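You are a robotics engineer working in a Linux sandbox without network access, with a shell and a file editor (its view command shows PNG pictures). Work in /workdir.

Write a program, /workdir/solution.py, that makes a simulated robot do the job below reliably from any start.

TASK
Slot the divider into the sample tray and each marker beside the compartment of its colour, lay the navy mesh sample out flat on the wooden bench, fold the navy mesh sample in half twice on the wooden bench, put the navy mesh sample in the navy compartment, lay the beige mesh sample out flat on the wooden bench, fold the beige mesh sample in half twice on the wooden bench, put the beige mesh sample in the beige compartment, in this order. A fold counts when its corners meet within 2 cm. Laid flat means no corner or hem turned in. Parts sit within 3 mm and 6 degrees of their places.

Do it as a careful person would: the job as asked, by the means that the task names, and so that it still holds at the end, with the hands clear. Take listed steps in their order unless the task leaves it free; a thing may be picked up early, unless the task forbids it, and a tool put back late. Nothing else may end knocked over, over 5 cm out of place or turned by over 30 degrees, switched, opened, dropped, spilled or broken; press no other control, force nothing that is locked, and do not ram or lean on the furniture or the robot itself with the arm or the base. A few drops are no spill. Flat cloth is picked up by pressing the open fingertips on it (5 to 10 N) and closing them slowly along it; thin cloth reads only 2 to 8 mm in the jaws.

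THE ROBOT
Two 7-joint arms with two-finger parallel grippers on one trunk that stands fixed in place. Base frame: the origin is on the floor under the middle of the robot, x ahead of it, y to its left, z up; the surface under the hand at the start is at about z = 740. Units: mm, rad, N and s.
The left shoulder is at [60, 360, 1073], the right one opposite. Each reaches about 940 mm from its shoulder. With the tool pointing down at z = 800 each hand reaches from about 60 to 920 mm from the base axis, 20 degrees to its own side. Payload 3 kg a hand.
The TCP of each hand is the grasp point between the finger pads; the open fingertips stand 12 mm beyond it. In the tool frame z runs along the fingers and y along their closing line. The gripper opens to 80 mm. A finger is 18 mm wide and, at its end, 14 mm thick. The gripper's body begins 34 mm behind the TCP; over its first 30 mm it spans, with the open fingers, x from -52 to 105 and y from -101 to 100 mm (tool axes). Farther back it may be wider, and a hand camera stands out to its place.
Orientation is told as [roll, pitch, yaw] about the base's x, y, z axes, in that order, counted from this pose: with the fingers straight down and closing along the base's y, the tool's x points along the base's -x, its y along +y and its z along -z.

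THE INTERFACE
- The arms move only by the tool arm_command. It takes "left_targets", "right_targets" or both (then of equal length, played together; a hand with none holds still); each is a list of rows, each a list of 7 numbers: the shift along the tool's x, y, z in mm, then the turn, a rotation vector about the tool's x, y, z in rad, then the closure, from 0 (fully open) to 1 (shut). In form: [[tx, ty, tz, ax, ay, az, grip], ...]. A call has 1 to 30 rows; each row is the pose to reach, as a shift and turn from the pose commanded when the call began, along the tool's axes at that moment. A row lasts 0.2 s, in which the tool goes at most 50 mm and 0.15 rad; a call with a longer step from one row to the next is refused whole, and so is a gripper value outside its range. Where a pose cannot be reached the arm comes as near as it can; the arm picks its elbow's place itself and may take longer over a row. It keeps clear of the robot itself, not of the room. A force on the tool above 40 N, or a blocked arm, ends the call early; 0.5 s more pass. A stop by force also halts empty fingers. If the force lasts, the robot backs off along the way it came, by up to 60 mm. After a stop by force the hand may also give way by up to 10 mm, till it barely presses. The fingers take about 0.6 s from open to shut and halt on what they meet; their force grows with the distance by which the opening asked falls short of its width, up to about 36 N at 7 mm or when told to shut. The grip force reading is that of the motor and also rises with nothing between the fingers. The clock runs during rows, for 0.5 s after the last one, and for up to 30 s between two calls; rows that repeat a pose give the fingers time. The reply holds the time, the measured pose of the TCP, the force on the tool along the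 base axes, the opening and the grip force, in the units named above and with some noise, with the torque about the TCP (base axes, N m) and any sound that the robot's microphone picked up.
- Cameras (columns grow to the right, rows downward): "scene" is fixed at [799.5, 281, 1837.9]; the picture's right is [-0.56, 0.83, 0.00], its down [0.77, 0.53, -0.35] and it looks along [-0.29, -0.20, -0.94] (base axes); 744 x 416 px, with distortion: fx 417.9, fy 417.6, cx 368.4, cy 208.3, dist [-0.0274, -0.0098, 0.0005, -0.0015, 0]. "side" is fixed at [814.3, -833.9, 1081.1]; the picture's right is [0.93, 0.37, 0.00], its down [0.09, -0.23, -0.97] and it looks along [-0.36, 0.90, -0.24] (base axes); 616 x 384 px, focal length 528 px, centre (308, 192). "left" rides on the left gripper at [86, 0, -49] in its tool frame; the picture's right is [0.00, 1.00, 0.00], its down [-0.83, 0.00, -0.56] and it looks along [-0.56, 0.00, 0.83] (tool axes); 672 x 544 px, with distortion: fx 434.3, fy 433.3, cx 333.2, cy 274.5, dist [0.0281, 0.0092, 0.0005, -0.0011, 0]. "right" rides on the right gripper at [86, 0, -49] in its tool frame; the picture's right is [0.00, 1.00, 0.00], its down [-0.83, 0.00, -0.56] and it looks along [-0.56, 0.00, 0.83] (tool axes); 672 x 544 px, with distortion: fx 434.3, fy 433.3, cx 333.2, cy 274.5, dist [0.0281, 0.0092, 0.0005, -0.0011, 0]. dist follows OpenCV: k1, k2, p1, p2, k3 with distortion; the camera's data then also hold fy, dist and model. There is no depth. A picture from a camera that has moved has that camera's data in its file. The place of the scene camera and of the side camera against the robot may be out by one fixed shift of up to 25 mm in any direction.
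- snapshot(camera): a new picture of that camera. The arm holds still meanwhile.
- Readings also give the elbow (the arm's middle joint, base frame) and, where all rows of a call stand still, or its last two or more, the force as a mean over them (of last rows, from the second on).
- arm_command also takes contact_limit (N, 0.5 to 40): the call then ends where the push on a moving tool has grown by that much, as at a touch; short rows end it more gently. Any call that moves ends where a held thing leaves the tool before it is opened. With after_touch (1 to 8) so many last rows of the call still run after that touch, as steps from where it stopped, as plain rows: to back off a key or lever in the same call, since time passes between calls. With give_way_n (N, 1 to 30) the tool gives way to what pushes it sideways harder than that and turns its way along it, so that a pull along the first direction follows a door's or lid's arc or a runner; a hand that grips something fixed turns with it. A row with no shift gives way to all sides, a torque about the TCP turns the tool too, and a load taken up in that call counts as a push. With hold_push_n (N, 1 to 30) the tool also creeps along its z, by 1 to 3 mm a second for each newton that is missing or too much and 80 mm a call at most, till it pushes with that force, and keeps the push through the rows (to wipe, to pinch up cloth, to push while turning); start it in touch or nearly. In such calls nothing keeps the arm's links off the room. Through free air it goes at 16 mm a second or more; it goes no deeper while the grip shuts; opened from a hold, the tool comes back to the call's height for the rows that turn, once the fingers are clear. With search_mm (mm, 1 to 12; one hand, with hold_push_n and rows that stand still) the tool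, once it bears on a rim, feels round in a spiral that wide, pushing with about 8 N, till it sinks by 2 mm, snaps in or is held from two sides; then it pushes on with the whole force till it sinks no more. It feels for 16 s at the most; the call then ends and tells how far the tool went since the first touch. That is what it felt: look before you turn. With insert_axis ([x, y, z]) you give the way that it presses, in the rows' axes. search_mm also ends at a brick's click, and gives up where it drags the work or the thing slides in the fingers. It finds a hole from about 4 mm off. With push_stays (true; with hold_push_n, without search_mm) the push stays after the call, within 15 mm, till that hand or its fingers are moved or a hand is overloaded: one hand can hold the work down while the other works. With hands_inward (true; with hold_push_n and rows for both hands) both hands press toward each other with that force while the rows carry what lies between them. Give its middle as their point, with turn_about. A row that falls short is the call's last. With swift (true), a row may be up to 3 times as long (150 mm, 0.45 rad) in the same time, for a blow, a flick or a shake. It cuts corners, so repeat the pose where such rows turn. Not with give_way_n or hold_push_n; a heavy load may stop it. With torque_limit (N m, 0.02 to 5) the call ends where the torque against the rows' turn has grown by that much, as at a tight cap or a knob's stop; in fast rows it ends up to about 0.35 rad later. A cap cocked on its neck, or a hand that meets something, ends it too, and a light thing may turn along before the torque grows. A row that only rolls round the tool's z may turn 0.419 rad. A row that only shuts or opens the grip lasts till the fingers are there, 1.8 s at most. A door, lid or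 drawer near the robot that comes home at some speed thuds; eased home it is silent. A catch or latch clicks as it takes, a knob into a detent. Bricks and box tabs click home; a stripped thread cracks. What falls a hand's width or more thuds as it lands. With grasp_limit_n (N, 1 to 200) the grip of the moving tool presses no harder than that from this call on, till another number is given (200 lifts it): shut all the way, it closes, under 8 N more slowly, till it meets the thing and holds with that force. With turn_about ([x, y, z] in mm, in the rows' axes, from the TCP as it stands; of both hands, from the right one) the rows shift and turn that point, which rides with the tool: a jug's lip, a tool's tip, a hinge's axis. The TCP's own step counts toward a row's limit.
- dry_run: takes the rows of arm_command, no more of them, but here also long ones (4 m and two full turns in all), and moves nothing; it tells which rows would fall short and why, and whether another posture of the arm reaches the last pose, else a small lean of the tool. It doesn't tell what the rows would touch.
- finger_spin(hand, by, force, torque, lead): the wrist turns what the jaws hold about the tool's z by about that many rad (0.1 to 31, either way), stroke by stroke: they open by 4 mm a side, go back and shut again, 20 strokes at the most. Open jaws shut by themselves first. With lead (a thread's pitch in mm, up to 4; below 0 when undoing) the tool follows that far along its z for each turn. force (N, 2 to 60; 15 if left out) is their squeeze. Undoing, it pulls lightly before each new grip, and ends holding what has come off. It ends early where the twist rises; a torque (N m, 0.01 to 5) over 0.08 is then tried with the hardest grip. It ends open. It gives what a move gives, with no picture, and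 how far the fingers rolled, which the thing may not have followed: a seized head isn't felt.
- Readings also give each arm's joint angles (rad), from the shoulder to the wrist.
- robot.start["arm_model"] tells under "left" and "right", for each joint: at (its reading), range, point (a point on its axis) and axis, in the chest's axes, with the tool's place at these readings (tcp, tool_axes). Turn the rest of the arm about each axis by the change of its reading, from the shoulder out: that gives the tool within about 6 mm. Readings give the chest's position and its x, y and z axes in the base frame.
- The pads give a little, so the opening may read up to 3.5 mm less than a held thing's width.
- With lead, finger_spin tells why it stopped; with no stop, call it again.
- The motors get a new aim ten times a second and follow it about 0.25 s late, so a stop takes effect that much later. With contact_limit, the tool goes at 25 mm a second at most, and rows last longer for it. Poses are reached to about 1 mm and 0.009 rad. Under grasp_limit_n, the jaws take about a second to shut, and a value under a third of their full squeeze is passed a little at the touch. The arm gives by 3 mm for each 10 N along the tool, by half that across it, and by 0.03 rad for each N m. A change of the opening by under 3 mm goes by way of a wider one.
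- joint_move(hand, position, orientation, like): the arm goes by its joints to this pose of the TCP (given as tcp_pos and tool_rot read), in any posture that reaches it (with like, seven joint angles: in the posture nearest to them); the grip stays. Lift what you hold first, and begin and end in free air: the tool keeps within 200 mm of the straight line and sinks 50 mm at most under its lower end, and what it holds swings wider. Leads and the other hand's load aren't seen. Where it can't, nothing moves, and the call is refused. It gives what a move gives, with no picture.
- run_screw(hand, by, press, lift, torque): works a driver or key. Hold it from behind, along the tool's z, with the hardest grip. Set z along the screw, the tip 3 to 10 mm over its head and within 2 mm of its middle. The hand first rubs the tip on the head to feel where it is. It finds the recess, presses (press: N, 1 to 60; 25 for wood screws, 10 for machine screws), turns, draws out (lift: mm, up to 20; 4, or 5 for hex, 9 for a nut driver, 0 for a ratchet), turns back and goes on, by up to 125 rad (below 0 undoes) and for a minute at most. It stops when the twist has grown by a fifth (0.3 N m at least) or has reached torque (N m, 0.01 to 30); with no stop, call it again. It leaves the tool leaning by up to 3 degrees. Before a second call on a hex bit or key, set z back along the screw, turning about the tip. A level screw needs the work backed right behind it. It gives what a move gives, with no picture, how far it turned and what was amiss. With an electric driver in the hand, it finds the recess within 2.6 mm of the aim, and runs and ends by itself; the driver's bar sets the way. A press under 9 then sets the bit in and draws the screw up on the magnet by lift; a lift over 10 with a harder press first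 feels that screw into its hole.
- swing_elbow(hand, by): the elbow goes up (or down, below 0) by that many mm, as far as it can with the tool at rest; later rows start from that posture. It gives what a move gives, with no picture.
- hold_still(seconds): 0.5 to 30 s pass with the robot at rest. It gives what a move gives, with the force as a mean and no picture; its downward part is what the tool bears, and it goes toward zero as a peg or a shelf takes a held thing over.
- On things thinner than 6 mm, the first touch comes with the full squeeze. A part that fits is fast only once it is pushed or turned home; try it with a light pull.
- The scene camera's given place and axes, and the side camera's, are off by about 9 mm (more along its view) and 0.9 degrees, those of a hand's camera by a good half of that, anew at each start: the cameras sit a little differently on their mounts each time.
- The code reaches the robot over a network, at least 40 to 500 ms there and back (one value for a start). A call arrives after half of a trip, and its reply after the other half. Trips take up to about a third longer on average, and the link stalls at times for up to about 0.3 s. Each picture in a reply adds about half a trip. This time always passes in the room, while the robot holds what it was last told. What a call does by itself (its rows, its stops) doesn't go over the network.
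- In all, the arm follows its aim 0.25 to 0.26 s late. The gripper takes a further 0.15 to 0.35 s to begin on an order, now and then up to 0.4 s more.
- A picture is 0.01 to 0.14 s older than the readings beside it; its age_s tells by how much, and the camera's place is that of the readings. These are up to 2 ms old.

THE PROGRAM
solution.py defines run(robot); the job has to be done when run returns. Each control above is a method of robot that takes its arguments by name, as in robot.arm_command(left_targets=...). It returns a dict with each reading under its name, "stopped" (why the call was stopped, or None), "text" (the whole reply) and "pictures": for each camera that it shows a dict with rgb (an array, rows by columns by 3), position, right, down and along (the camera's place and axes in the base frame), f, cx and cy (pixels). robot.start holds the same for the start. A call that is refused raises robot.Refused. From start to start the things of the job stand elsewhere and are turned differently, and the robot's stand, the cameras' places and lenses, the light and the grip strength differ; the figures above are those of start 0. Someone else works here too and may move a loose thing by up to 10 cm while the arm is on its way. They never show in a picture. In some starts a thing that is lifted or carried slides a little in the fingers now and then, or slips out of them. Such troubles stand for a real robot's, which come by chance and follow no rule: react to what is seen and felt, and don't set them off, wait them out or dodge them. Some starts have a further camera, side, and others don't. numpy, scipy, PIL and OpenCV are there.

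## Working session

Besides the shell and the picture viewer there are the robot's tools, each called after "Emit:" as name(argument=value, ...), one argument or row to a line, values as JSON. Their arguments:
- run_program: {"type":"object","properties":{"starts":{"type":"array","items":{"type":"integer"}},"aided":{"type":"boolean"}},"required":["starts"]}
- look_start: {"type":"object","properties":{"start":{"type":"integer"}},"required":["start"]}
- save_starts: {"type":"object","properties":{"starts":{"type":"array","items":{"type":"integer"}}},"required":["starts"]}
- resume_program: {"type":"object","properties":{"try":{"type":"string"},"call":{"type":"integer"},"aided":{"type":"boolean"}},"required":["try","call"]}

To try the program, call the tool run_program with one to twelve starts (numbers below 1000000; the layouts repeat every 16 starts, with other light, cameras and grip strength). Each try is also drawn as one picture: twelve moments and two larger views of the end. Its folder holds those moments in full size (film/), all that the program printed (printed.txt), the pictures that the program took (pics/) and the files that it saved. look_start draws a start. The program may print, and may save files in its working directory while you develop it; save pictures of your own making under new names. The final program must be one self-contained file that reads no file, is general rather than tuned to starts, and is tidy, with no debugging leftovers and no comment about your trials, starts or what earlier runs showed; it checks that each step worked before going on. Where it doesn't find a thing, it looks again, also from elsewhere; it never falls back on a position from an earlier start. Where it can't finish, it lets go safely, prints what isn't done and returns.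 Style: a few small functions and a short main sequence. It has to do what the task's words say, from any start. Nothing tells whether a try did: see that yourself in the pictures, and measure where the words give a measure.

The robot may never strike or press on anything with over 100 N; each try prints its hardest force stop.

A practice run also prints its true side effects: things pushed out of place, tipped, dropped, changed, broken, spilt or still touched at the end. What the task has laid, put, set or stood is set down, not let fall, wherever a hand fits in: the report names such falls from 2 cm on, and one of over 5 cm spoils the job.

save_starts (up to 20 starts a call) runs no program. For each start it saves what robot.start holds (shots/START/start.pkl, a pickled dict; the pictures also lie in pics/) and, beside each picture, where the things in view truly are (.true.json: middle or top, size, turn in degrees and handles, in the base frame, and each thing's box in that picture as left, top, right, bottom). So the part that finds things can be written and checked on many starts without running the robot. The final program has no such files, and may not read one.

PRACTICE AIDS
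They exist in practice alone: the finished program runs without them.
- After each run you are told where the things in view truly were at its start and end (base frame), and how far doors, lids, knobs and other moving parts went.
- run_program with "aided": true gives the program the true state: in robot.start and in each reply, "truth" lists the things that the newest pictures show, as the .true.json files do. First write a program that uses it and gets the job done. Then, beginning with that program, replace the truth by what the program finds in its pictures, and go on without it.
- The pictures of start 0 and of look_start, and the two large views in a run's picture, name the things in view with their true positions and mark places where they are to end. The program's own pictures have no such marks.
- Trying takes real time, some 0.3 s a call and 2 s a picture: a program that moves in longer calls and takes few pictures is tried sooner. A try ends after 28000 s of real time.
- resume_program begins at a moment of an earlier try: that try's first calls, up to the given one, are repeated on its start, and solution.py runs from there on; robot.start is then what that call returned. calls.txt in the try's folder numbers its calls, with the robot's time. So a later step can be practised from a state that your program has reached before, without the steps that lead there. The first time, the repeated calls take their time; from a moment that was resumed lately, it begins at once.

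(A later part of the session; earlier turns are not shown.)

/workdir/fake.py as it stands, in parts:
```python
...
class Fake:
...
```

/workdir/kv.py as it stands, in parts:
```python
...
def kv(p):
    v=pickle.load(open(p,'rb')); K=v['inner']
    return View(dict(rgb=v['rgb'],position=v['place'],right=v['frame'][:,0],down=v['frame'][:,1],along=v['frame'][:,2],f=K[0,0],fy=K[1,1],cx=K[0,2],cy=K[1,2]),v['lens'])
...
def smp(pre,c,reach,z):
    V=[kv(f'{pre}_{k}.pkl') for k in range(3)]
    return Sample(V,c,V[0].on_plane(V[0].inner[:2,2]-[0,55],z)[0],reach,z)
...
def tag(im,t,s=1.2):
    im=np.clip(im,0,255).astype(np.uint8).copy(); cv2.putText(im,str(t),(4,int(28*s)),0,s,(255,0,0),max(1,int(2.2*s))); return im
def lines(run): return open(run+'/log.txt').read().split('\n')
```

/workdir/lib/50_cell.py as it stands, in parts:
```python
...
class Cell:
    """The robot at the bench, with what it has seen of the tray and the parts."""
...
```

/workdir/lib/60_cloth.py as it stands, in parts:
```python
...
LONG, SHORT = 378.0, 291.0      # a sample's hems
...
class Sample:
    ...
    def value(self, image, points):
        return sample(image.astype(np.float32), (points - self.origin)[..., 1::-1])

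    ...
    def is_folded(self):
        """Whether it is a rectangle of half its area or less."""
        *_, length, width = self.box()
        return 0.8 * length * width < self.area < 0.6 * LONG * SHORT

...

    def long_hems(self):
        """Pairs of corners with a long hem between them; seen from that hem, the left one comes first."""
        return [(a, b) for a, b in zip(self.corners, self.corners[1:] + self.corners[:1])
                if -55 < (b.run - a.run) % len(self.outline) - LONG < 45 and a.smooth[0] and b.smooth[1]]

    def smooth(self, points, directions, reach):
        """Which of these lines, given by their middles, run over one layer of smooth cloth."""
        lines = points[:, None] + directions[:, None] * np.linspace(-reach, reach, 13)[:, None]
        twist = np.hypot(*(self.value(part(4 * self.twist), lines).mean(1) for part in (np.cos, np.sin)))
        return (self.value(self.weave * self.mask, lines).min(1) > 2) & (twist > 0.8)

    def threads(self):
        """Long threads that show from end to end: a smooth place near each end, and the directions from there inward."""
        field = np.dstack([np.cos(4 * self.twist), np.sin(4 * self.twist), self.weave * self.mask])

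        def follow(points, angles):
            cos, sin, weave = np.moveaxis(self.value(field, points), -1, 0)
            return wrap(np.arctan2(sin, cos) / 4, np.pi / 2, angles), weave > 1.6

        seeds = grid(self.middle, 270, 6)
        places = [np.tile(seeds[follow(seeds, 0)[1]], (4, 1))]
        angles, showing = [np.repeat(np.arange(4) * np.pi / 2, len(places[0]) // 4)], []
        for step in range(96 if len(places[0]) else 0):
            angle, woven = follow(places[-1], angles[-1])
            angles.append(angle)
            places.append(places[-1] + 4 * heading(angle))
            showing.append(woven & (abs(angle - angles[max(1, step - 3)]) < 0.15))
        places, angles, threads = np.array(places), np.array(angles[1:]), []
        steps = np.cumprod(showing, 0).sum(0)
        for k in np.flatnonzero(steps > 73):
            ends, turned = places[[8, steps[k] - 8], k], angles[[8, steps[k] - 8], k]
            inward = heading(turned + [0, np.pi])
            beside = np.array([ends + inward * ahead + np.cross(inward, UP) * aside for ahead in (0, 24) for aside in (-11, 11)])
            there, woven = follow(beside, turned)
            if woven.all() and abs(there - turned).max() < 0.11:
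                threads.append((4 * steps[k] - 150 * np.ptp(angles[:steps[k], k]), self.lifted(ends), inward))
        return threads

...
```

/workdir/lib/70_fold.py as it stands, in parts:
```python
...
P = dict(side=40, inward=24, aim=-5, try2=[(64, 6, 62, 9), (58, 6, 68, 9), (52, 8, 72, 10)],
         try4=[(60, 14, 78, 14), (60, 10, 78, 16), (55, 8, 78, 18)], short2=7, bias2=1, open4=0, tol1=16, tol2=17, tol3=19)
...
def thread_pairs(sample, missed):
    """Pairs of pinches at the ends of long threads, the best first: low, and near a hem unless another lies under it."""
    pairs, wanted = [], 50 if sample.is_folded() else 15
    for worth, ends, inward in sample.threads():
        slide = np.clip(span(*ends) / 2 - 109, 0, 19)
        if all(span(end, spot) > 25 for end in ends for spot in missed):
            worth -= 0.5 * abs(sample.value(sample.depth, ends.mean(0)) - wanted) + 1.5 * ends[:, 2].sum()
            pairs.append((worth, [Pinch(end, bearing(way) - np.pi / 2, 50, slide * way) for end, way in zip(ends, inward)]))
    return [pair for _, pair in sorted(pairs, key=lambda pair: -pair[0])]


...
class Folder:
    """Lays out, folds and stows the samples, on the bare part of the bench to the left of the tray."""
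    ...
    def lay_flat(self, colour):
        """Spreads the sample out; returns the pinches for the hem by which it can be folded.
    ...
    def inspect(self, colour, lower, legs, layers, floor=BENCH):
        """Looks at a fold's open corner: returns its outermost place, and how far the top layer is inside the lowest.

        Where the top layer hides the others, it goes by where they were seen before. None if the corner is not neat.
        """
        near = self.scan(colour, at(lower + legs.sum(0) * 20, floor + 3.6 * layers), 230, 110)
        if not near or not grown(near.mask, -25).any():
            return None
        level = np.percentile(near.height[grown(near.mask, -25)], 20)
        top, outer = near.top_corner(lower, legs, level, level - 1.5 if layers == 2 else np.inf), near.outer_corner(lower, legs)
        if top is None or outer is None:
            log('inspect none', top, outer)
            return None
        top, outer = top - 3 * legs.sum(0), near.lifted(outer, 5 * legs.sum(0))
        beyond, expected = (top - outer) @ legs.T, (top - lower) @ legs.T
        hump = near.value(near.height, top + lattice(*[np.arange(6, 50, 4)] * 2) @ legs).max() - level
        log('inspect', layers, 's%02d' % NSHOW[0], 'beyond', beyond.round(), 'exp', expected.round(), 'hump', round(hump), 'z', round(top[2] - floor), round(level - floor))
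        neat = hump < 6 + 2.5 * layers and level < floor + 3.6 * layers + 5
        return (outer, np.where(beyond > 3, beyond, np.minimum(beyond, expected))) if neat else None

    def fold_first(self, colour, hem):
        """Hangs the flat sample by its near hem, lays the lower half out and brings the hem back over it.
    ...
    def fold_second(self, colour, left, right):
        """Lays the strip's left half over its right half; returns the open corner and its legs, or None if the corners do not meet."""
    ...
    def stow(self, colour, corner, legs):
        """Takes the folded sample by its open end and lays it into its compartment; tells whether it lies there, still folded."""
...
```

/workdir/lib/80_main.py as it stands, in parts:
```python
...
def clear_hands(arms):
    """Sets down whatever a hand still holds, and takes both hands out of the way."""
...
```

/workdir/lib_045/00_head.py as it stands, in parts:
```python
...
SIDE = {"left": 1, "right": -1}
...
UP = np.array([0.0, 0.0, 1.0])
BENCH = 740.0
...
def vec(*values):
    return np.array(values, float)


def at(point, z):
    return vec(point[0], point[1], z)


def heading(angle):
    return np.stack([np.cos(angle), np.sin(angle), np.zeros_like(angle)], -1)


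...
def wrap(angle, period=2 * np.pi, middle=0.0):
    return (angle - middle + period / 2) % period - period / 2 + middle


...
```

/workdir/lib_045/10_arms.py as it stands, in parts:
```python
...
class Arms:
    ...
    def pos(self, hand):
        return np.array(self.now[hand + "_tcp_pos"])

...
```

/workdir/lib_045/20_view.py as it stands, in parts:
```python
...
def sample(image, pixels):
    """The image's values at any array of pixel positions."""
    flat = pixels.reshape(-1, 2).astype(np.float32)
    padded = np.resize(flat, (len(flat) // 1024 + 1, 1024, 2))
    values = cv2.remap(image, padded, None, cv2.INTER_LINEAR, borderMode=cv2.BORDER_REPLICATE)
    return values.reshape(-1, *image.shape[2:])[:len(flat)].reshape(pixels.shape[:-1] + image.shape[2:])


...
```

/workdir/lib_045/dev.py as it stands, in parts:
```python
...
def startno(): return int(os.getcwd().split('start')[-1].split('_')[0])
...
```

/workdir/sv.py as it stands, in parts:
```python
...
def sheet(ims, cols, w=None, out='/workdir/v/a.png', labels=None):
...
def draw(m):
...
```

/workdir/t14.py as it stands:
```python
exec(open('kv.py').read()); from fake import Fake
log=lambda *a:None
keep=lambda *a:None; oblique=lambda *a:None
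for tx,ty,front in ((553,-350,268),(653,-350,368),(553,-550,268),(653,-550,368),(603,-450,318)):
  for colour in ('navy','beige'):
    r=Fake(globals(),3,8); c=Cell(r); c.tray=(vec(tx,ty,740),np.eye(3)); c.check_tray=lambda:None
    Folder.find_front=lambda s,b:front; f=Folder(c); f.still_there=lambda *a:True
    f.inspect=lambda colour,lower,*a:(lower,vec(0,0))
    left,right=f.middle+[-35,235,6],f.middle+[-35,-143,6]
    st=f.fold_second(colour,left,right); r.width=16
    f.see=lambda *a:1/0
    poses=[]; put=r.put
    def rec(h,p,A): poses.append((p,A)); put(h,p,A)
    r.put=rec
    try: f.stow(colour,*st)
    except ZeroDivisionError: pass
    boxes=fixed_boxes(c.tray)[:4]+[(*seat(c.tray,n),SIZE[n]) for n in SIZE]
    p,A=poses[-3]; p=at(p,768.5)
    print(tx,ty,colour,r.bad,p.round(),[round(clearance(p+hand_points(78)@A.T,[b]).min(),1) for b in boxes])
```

View /workdir/v/a.png

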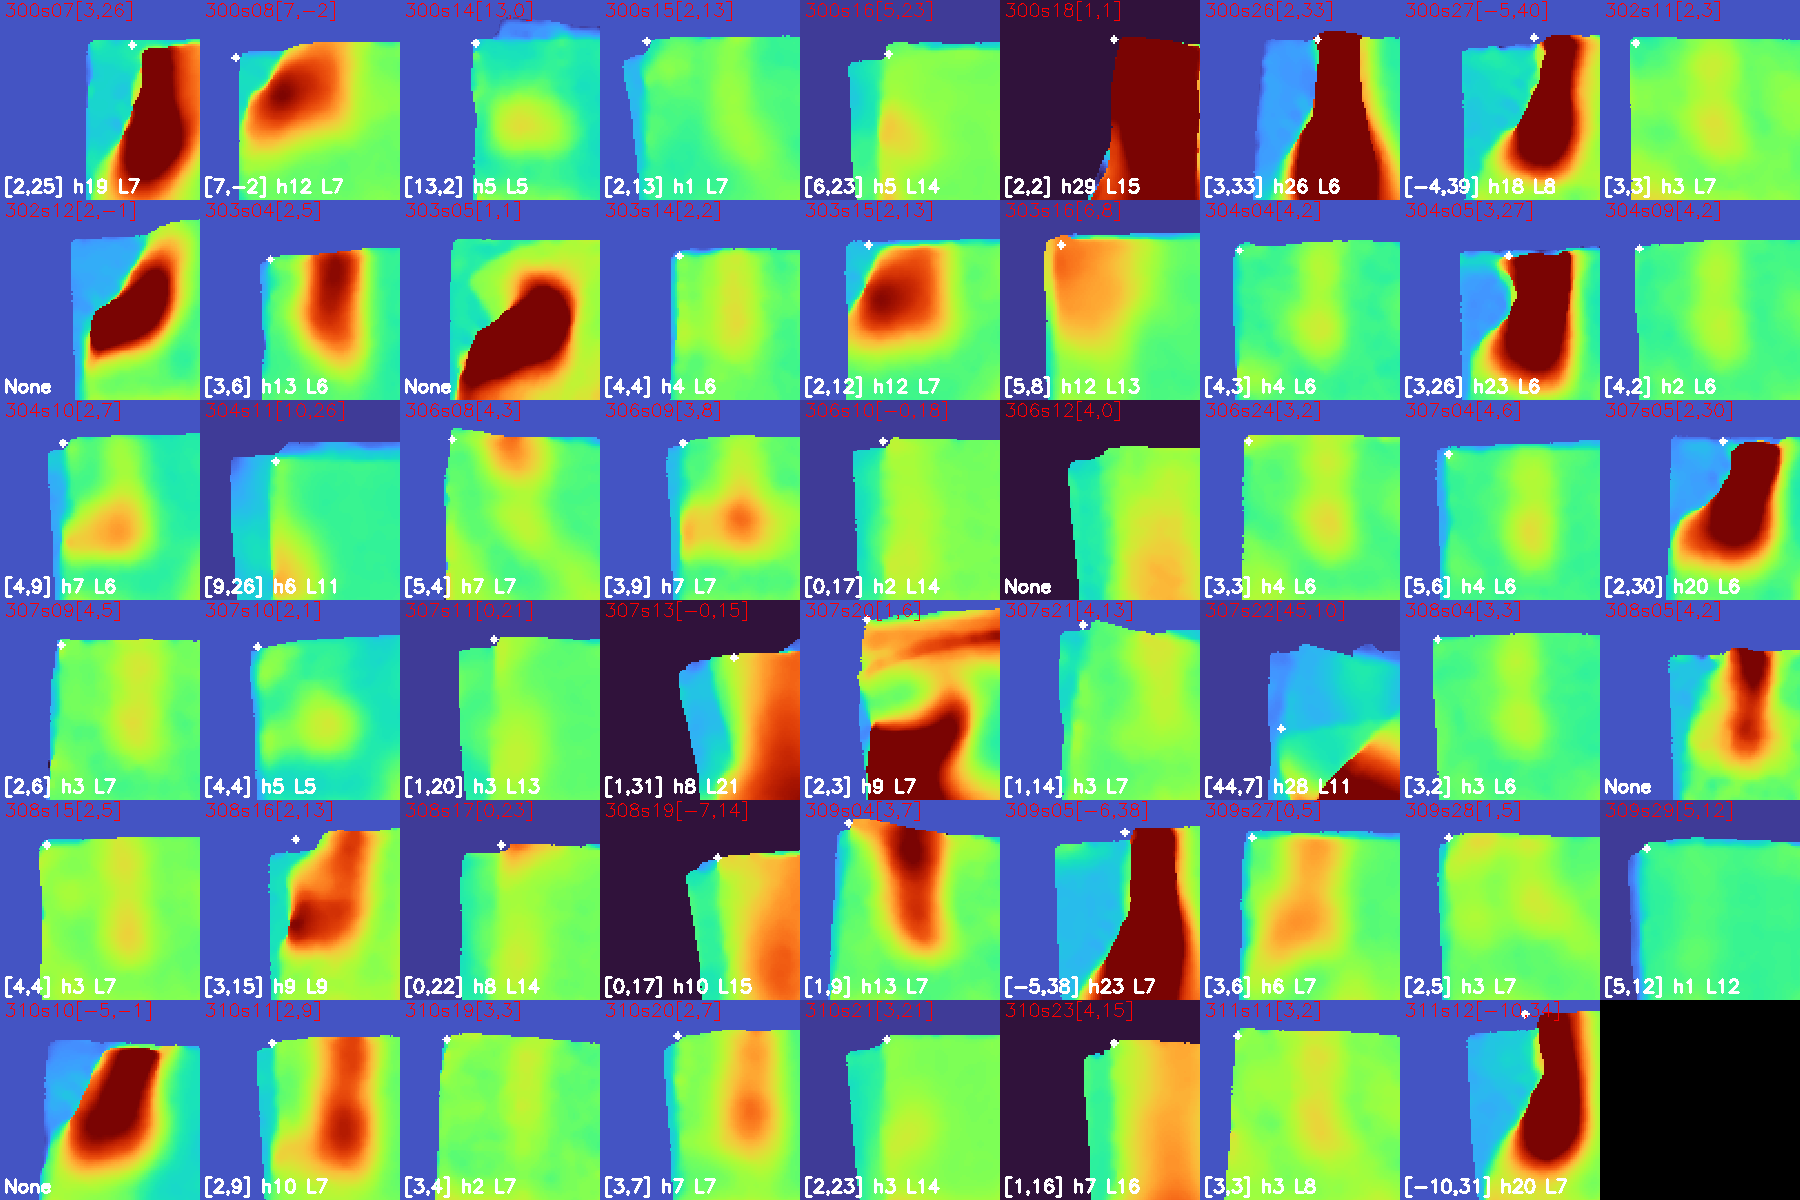

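```bash
cd /workdir; python3 - <<'EOF'
s=open('lib/70_fold.py').read()
s=s.replace("np.arange(6, 50, 4)] * 2) @ legs).max() - level","np.arange(6, 90 - 10 * layers, 4)] * 2) @ legs).max() - level")
open('lib/70_fold.py','w').write(s)
EOF
cat > t25.py <<'EOF'
exec(open('/workdir/kv.py').read()); from fake import Fake
import time
class Stop(Exception): pass
run=sys.argv[1]; ims=[]
for a in sys.argv[2:]:
    k,ns=a.split(':'); L=lines(f'runs/{run}_start{k}'); z=[l for l in L if l.startswith('zone')][0].split(); front,side=float(z[1]),float(z[2])
    r=Fake(globals(),3,8); c=Cell(r); c.tray=(vec(600,side-400,740),np.eye(3)); Folder.find_front=lambda s,b:front; f=Folder(c)
    for n in ns.split(','):
      for j in range(int(n.split('-')[0]),int(n.split('-')[-1])+1):
        l=[x for x in L if x.startswith('see s%02d'%j)]
        if not l: continue
        m=smp(f'runs/{run}_start{k}/s{j:02d}',l[0].split()[2],330,743); t=time.time(); got={}; txt=[]
        def pinch(p,*a): got.update(p); raise Stop
        f.see=lambda *a:m; f.pinch=pinch; log=lambda *a: txt.append(a)
        try: got=f.lay_flat('x'); txt=[('','FLAT')]
        except Stop: pass
        im=draw(m)
        for p in got.values():
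            d=heading(p.yaw+np.pi/2)
            for s in (-1,1):
                q=np.array([p.point+d*s*(p.gap/2+u)+np.cross(d,UP)*w for u,w in ((0,-9),(14,-9),(14,9),(0,9))]); cv2.fillPoly(im,[(q-m.origin)[:,1::-1].astype(np.int32)],(255,0,255))
        ims.append(tag(im[70:-130,50:-50],f'{k}:{j} {txt[0][1]} {"low" if len(txt)>1 and txt[1][2] else ""} {time.time()-t:.0f}s'))
sheet(ims,7,270)
EOF
python3 t25.py 045 301:1-5,9-14 306:13-16,22 307:14,17,23,25-27 308:20-23,25-28 310:24,27-29 302:2-3,13-14 309:6,12-14
```

```text
(no output)
```

View /workdir/v/a.png

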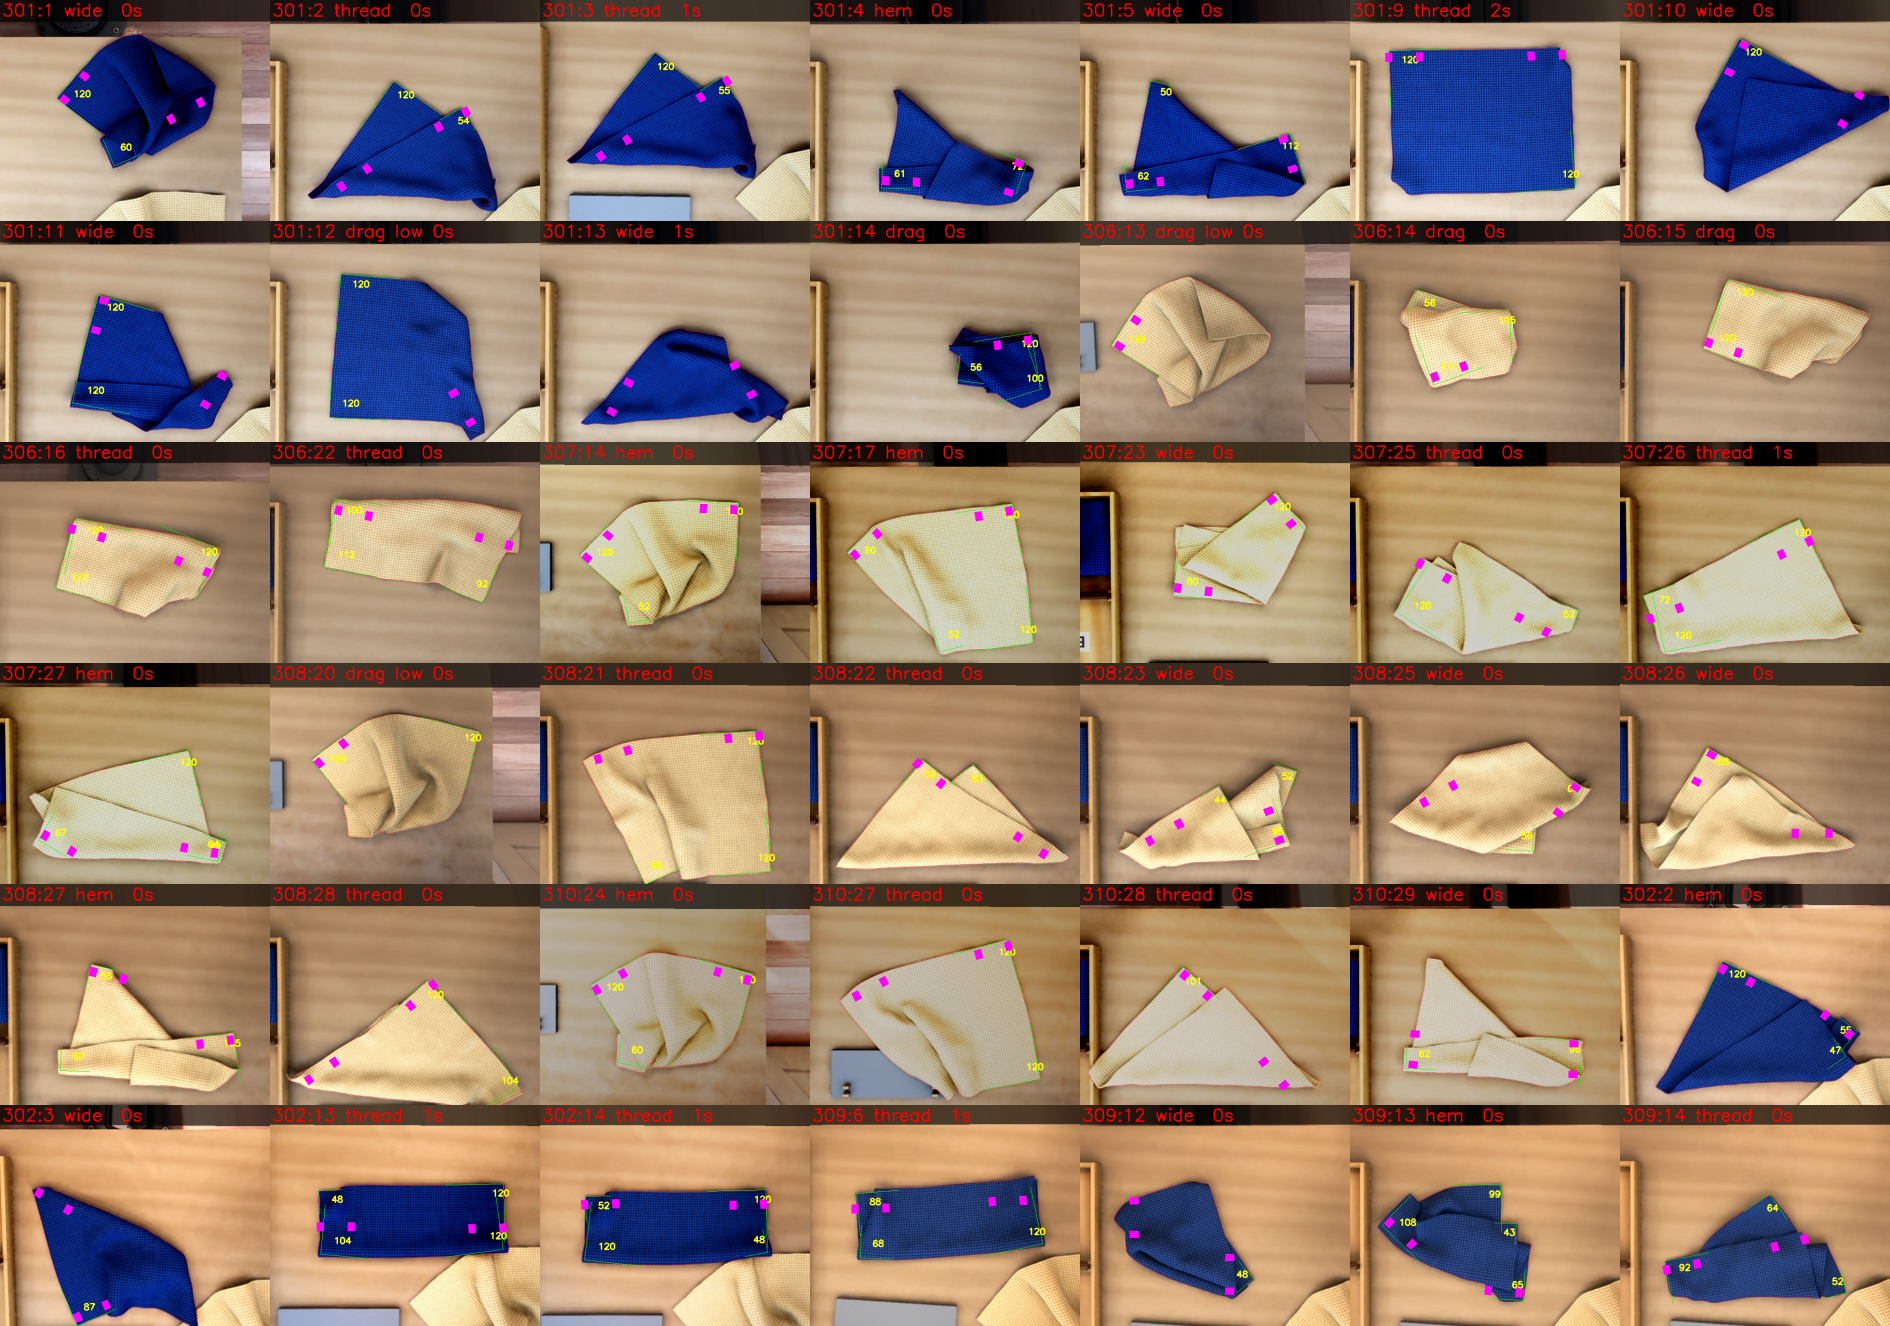

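```bash
cd /workdir; cat > sub.py <<'EOF'
def sub(path, pairs):
    s=open(path).read()
    for a,b,new in pairs:
        i=s.index(a); j=s.index(b,i) if b else i+len(a)
        s=s[:i]+new+s[j:]
    open(path,'w').write(s)
EOF
python3 - <<'EOF'
from sub import sub
sub('lib/60_cloth.py',[
("    def long_hems(self):","    def smooth(",'''    def is_hem(self, start, length):
        """Whether a stretch of the outline runs with the weave and lies low, as a hem does and a fold does not."""
        runs = start + np.arange(20, length - 20, 5)
        ahead, behind = (self.outline[(runs + step) % len(self.outline)] for step in (10, -10))
        inside, angles = (ahead + behind) / 2 + np.cross(UP, ahead - behind) * 0.7, np.arctan2(*(ahead - behind).T[1::-1])
        cos, sin = (self.value(part(4 * self.twist), inside) for part in (np.cos, np.sin))
        along = abs(wrap(np.arctan2(sin, cos) / 4 - angles, np.pi / 2)) < 0.2
        return along.mean() > 0.75 and np.percentile(self.value(self.height, inside), 35) < BENCH + 13

    def long_hems(self):
        """Pairs of corners with a long hem between them; seen from that hem, the left one comes first."""
        pairs = [(a, b, (b.run - a.run) % len(self.outline)) for a, b in zip(self.corners, self.corners[1:] + self.corners[:1])]
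        return [(a, b) for a, b, length in pairs if -55 < length - LONG < 45 and a.smooth[0] and b.smooth[1] and self.is_hem(a.run, length)]

'''),
("    def threads(self):","        field = np",'''    def threads(self, inset):
        """Long threads that show from end to end: their worth, a smooth place up to inset from each end, and the way inward."""
'''),
("            ends, turned = places[[8","            inward = ",'''            spare = np.clip((steps[k] - 65) // 2, 8, inset // 4)
            ends, turned = places[[spare, steps[k] - spare], k], angles[[spare, steps[k] - spare], k]
'''),
])
sub('lib/70_fold.py',[
("    pairs, wanted = [], 50","        slide = np.clip",'''    pairs, wanted = [], 56 if sample.is_folded() else 15
    for worth, ends, inward in sample.threads(max(wanted, 40)):
''')])
EOF
python3 t25.py 045 301:4,6,7,9 307:14,17,18,26,27 308:21,22,27 310:24,28 302:2,13,14 309:6,13 300:2,9; cp v/a.png v/b.png
cat > exp/f3.py <<'EOF'
job = run
@guarded
def run(robot):
    global LIMIT; LIMIT = 4200
    k = startno()
    P.update(tol2=22, tol3=25, side=[40, 46][k % 2], inward=[24, 31][k // 2 % 2], open4=[0, 0, 8][k % 3])
    if k // 4 % 2: P['try2'][0] = (64, 10, 62, 9)
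    log('P', P['side'], P['inward'], P['try2'][0], P['open4'])
    job(robot); log('DONE', time.time() - robot.t0)
EOF
cat > t26.py <<'EOF'
# smoke test of all cloth branches with the fake robot
exec(open('/workdir/kv.py').read()); from fake import Fake
keep=lambda *a:None; oblique=lambda *a:None
S=[smp(f'runs/045_start{k}/s{j:02d}',c,330,743) for k,j,c in ((301,1,'navy'),(301,2,'navy'),(301,14,'navy'),(308,20,'beige'),(301,6,'navy'),(307,19,'beige'))]
for front,side,ty in ((314,9,-391),(263,-87,-487),(365,52,-348)):
  for P['side'] in (40,46):
    r=Fake(globals(),3,4.5); r.t0=0; c=Cell(r); c.tray=(vec(front+288,ty,740),np.eye(3)); c.check_tray=lambda:None
    Folder.find_front=lambda s,b:front; f=Folder(c); f.still_there=lambda *a:True
    seq=iter(S*9); f.see=lambda *a:next(seq); txt=[]; log=lambda *a: txt.append(a[1]) if a[0]=='lay' else None
    try: hem=f.lay_flat('navy')
    except Trouble as e: print(e); continue
    f.corner_below=lambda hand,c: at(f.arms.pos(hand)+[-45,60*SIDE[hand],0],743); f.inspect=lambda colour,lower,*a:(lower,vec(0,0))
    st=f.fold_first('navy',hem); r.width=10; st=f.fold_second('navy',*st); r.width=16; print(f.stow('navy',*st)); clear_hands(c.arms)
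    print(front,txt,r.bad)
EOF
python3 t26.py; python3 t14.py
```

```text
the navy sample would not lie flat
the navy sample would not lie flat
False
263 ['drag', 'thread', 'drag', 'drag', 'hem'] []
553 -350 navy [] [ 435. -363.  768.] [np.float64(10.3), np.float64(68.1), np.float64(32.6), np.float64(265.0), np.float64(65.3), np.float64(4.5), np.float64(159.1)]
553 -350 beige [] [ 635. -363.  768.] [np.float64(10.3), np.float64(68.1), np.float64(177.0), np.float64(70.9), np.float64(20.6), np.float64(70.1), np.float64(4.5)]
653 -350 navy [] [ 535. -363.  768.] [np.float64(10.3), np.float64(68.1), np.float64(32.6), np.float64(265.0), np.float64(65.3), np.float64(4.5), np.float64(159.1)]
653 -350 beige [] [ 735. -363.  768.] [np.float64(10.3), np.float64(68.1), np.float64(177.0), np.float64(70.9), np.float64(20.6), np.float64(70.1), np.float64(4.5)]
553 -550 navy [] [ 435. -563.  768.] [np.float64(10.3), np.float64(68.1), np.float64(32.6), np.float64(265.0), np.float64(65.3), np.float64(4.5), np.float64(159.1)]
553 -550 beige [] [ 635. -563.  768.] [np.float64(10.3), np.float64(68.1), np.float64(177.0), np.float64(70.9), np.float64(20.6), np.float64(70.1), np.float64(4.5)]
653 -550 navy [] [ 535. -563.  768.] [np.float64(10.3), np.float64(68.1), np.float64(32.6), np.float64(265.0), np.float64(65.3), np.float64(4.5), np.float64(159.1)]
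653 -550 beige [] [ 735. -563.  768.] [np.float64(10.3), np.float64(68.1), np.float64(177.0), np.float64(70.9), np.float64(20.6), np.float64(70.1), np.float64(4.5)]
603 -450 navy [] [ 485. -463.  768.] [np.float64(10.3), np.float64(68.1), np.float64(32.6), np.float64(265.0), np.float64(65.3), np.float64(4.5), np.float64(159.1)]
603 -450 beige [] [ 685. -463.  768.] [np.float64(10.3), np.float64(68.1), np.float64(177.0), np.float64(70.9), np.float64(20.6), np.float64(70.1), np.float64(4.5)]Traceback (most recent call last):
  File "/workdir/t26.py", line 13, in <module>
    st=f.fold_first('navy',hem); r.width=10; st=f.fold_second('navy',*st); r.width=16; print(f.stow('navy',*st)); clear_hands(c.arms)
                                                ~~~~~~~~~~~~~^^^^^^^^^^^^
TypeError: Value after * must be an iterable, not NoneType
```

View /workdir/v/b.png

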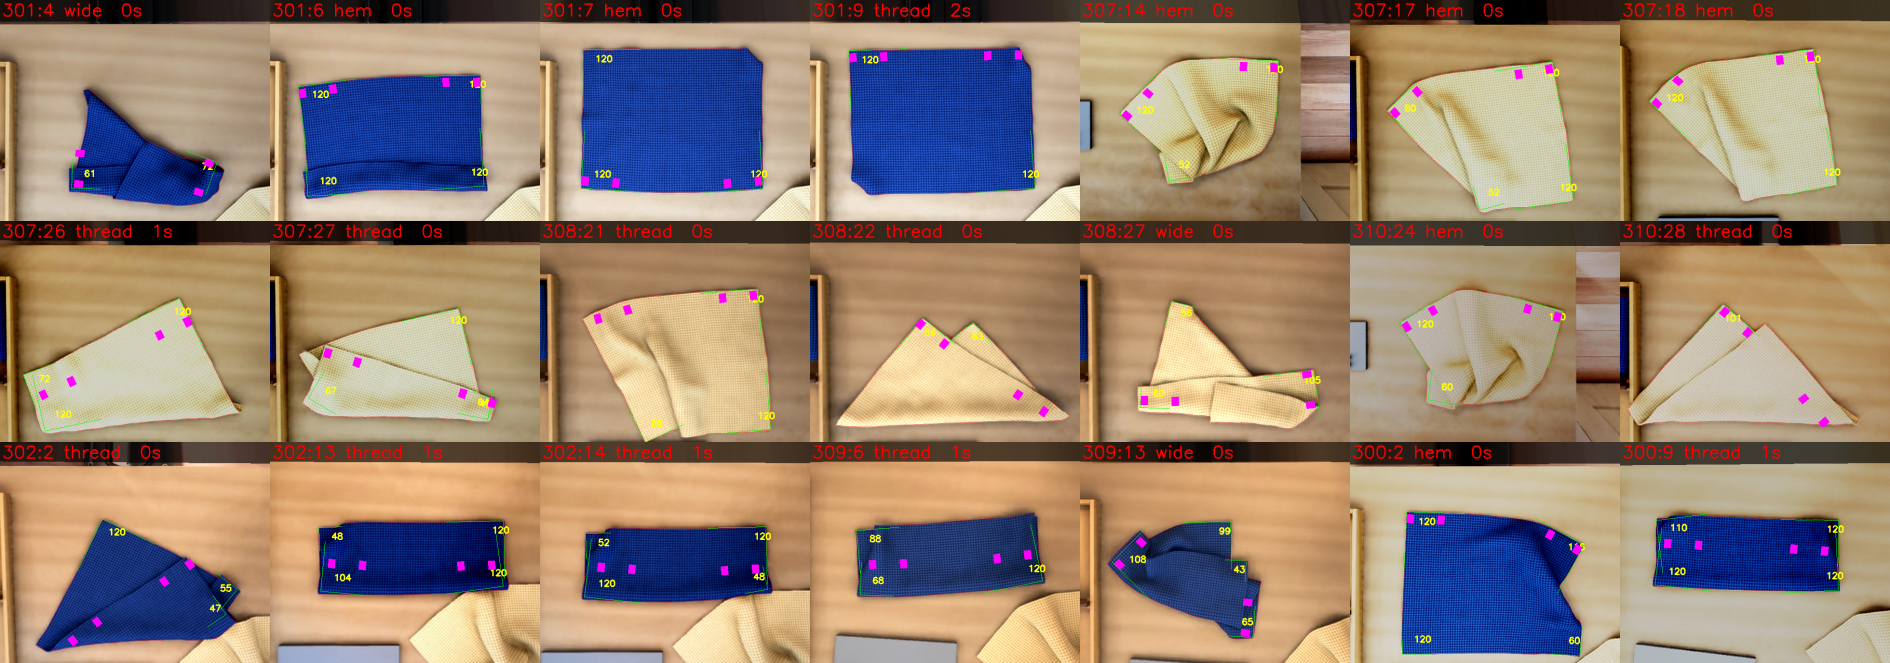

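```bash
cd /workdir && ls lib exp && wc -l lib/*.py && cat exp/f3.py
```

```text
exp:
boot.py
c1.py
c2.py
e1.py
e2.py
e3.py
e4.py
e5.py
e6.py
e7.py
e8.py
f1.py
f2.py
f3.py
g0.py
g1.py
g2.py
g3.py
g3lib.py
g4.py
g5.py
g6.py
i1.py
i2.py
lay.py
old70.txt
p1.py
p2.py
r1.py
s1.py

lib:
00_head.py
10_arms.py
20_view.py
30_rigid.py
35_tray.py
36_parts.py
40_grasp.py
50_cell.py
60_cloth.py
70_fold.py
80_main.py
dev.py
    85 lib/00_head.py
   168 lib/10_arms.py
   103 lib/20_view.py
   105 lib/30_rigid.py
    34 lib/35_tray.py
   138 lib/36_parts.py
    79 lib/40_grasp.py
   313 lib/50_cell.py
   237 lib/60_cloth.py
   483 lib/70_fold.py
    31 lib/80_main.py
    55 lib/dev.py
  1831 total
job = run
@guarded
def run(robot):
    global LIMIT; LIMIT = 4200
    k = startno()
    P.update(tol2=22, tol3=25, side=[40, 46][k % 2], inward=[24, 31][k // 2 % 2], open4=[0, 0, 8][k % 3])
    if k // 4 % 2: P['try2'][0] = (64, 10, 62, 9)
    log('P', P['side'], P['inward'], P['try2'][0], P['open4'])
    job(robot); log('DONE', time.time() - robot.t0)
```

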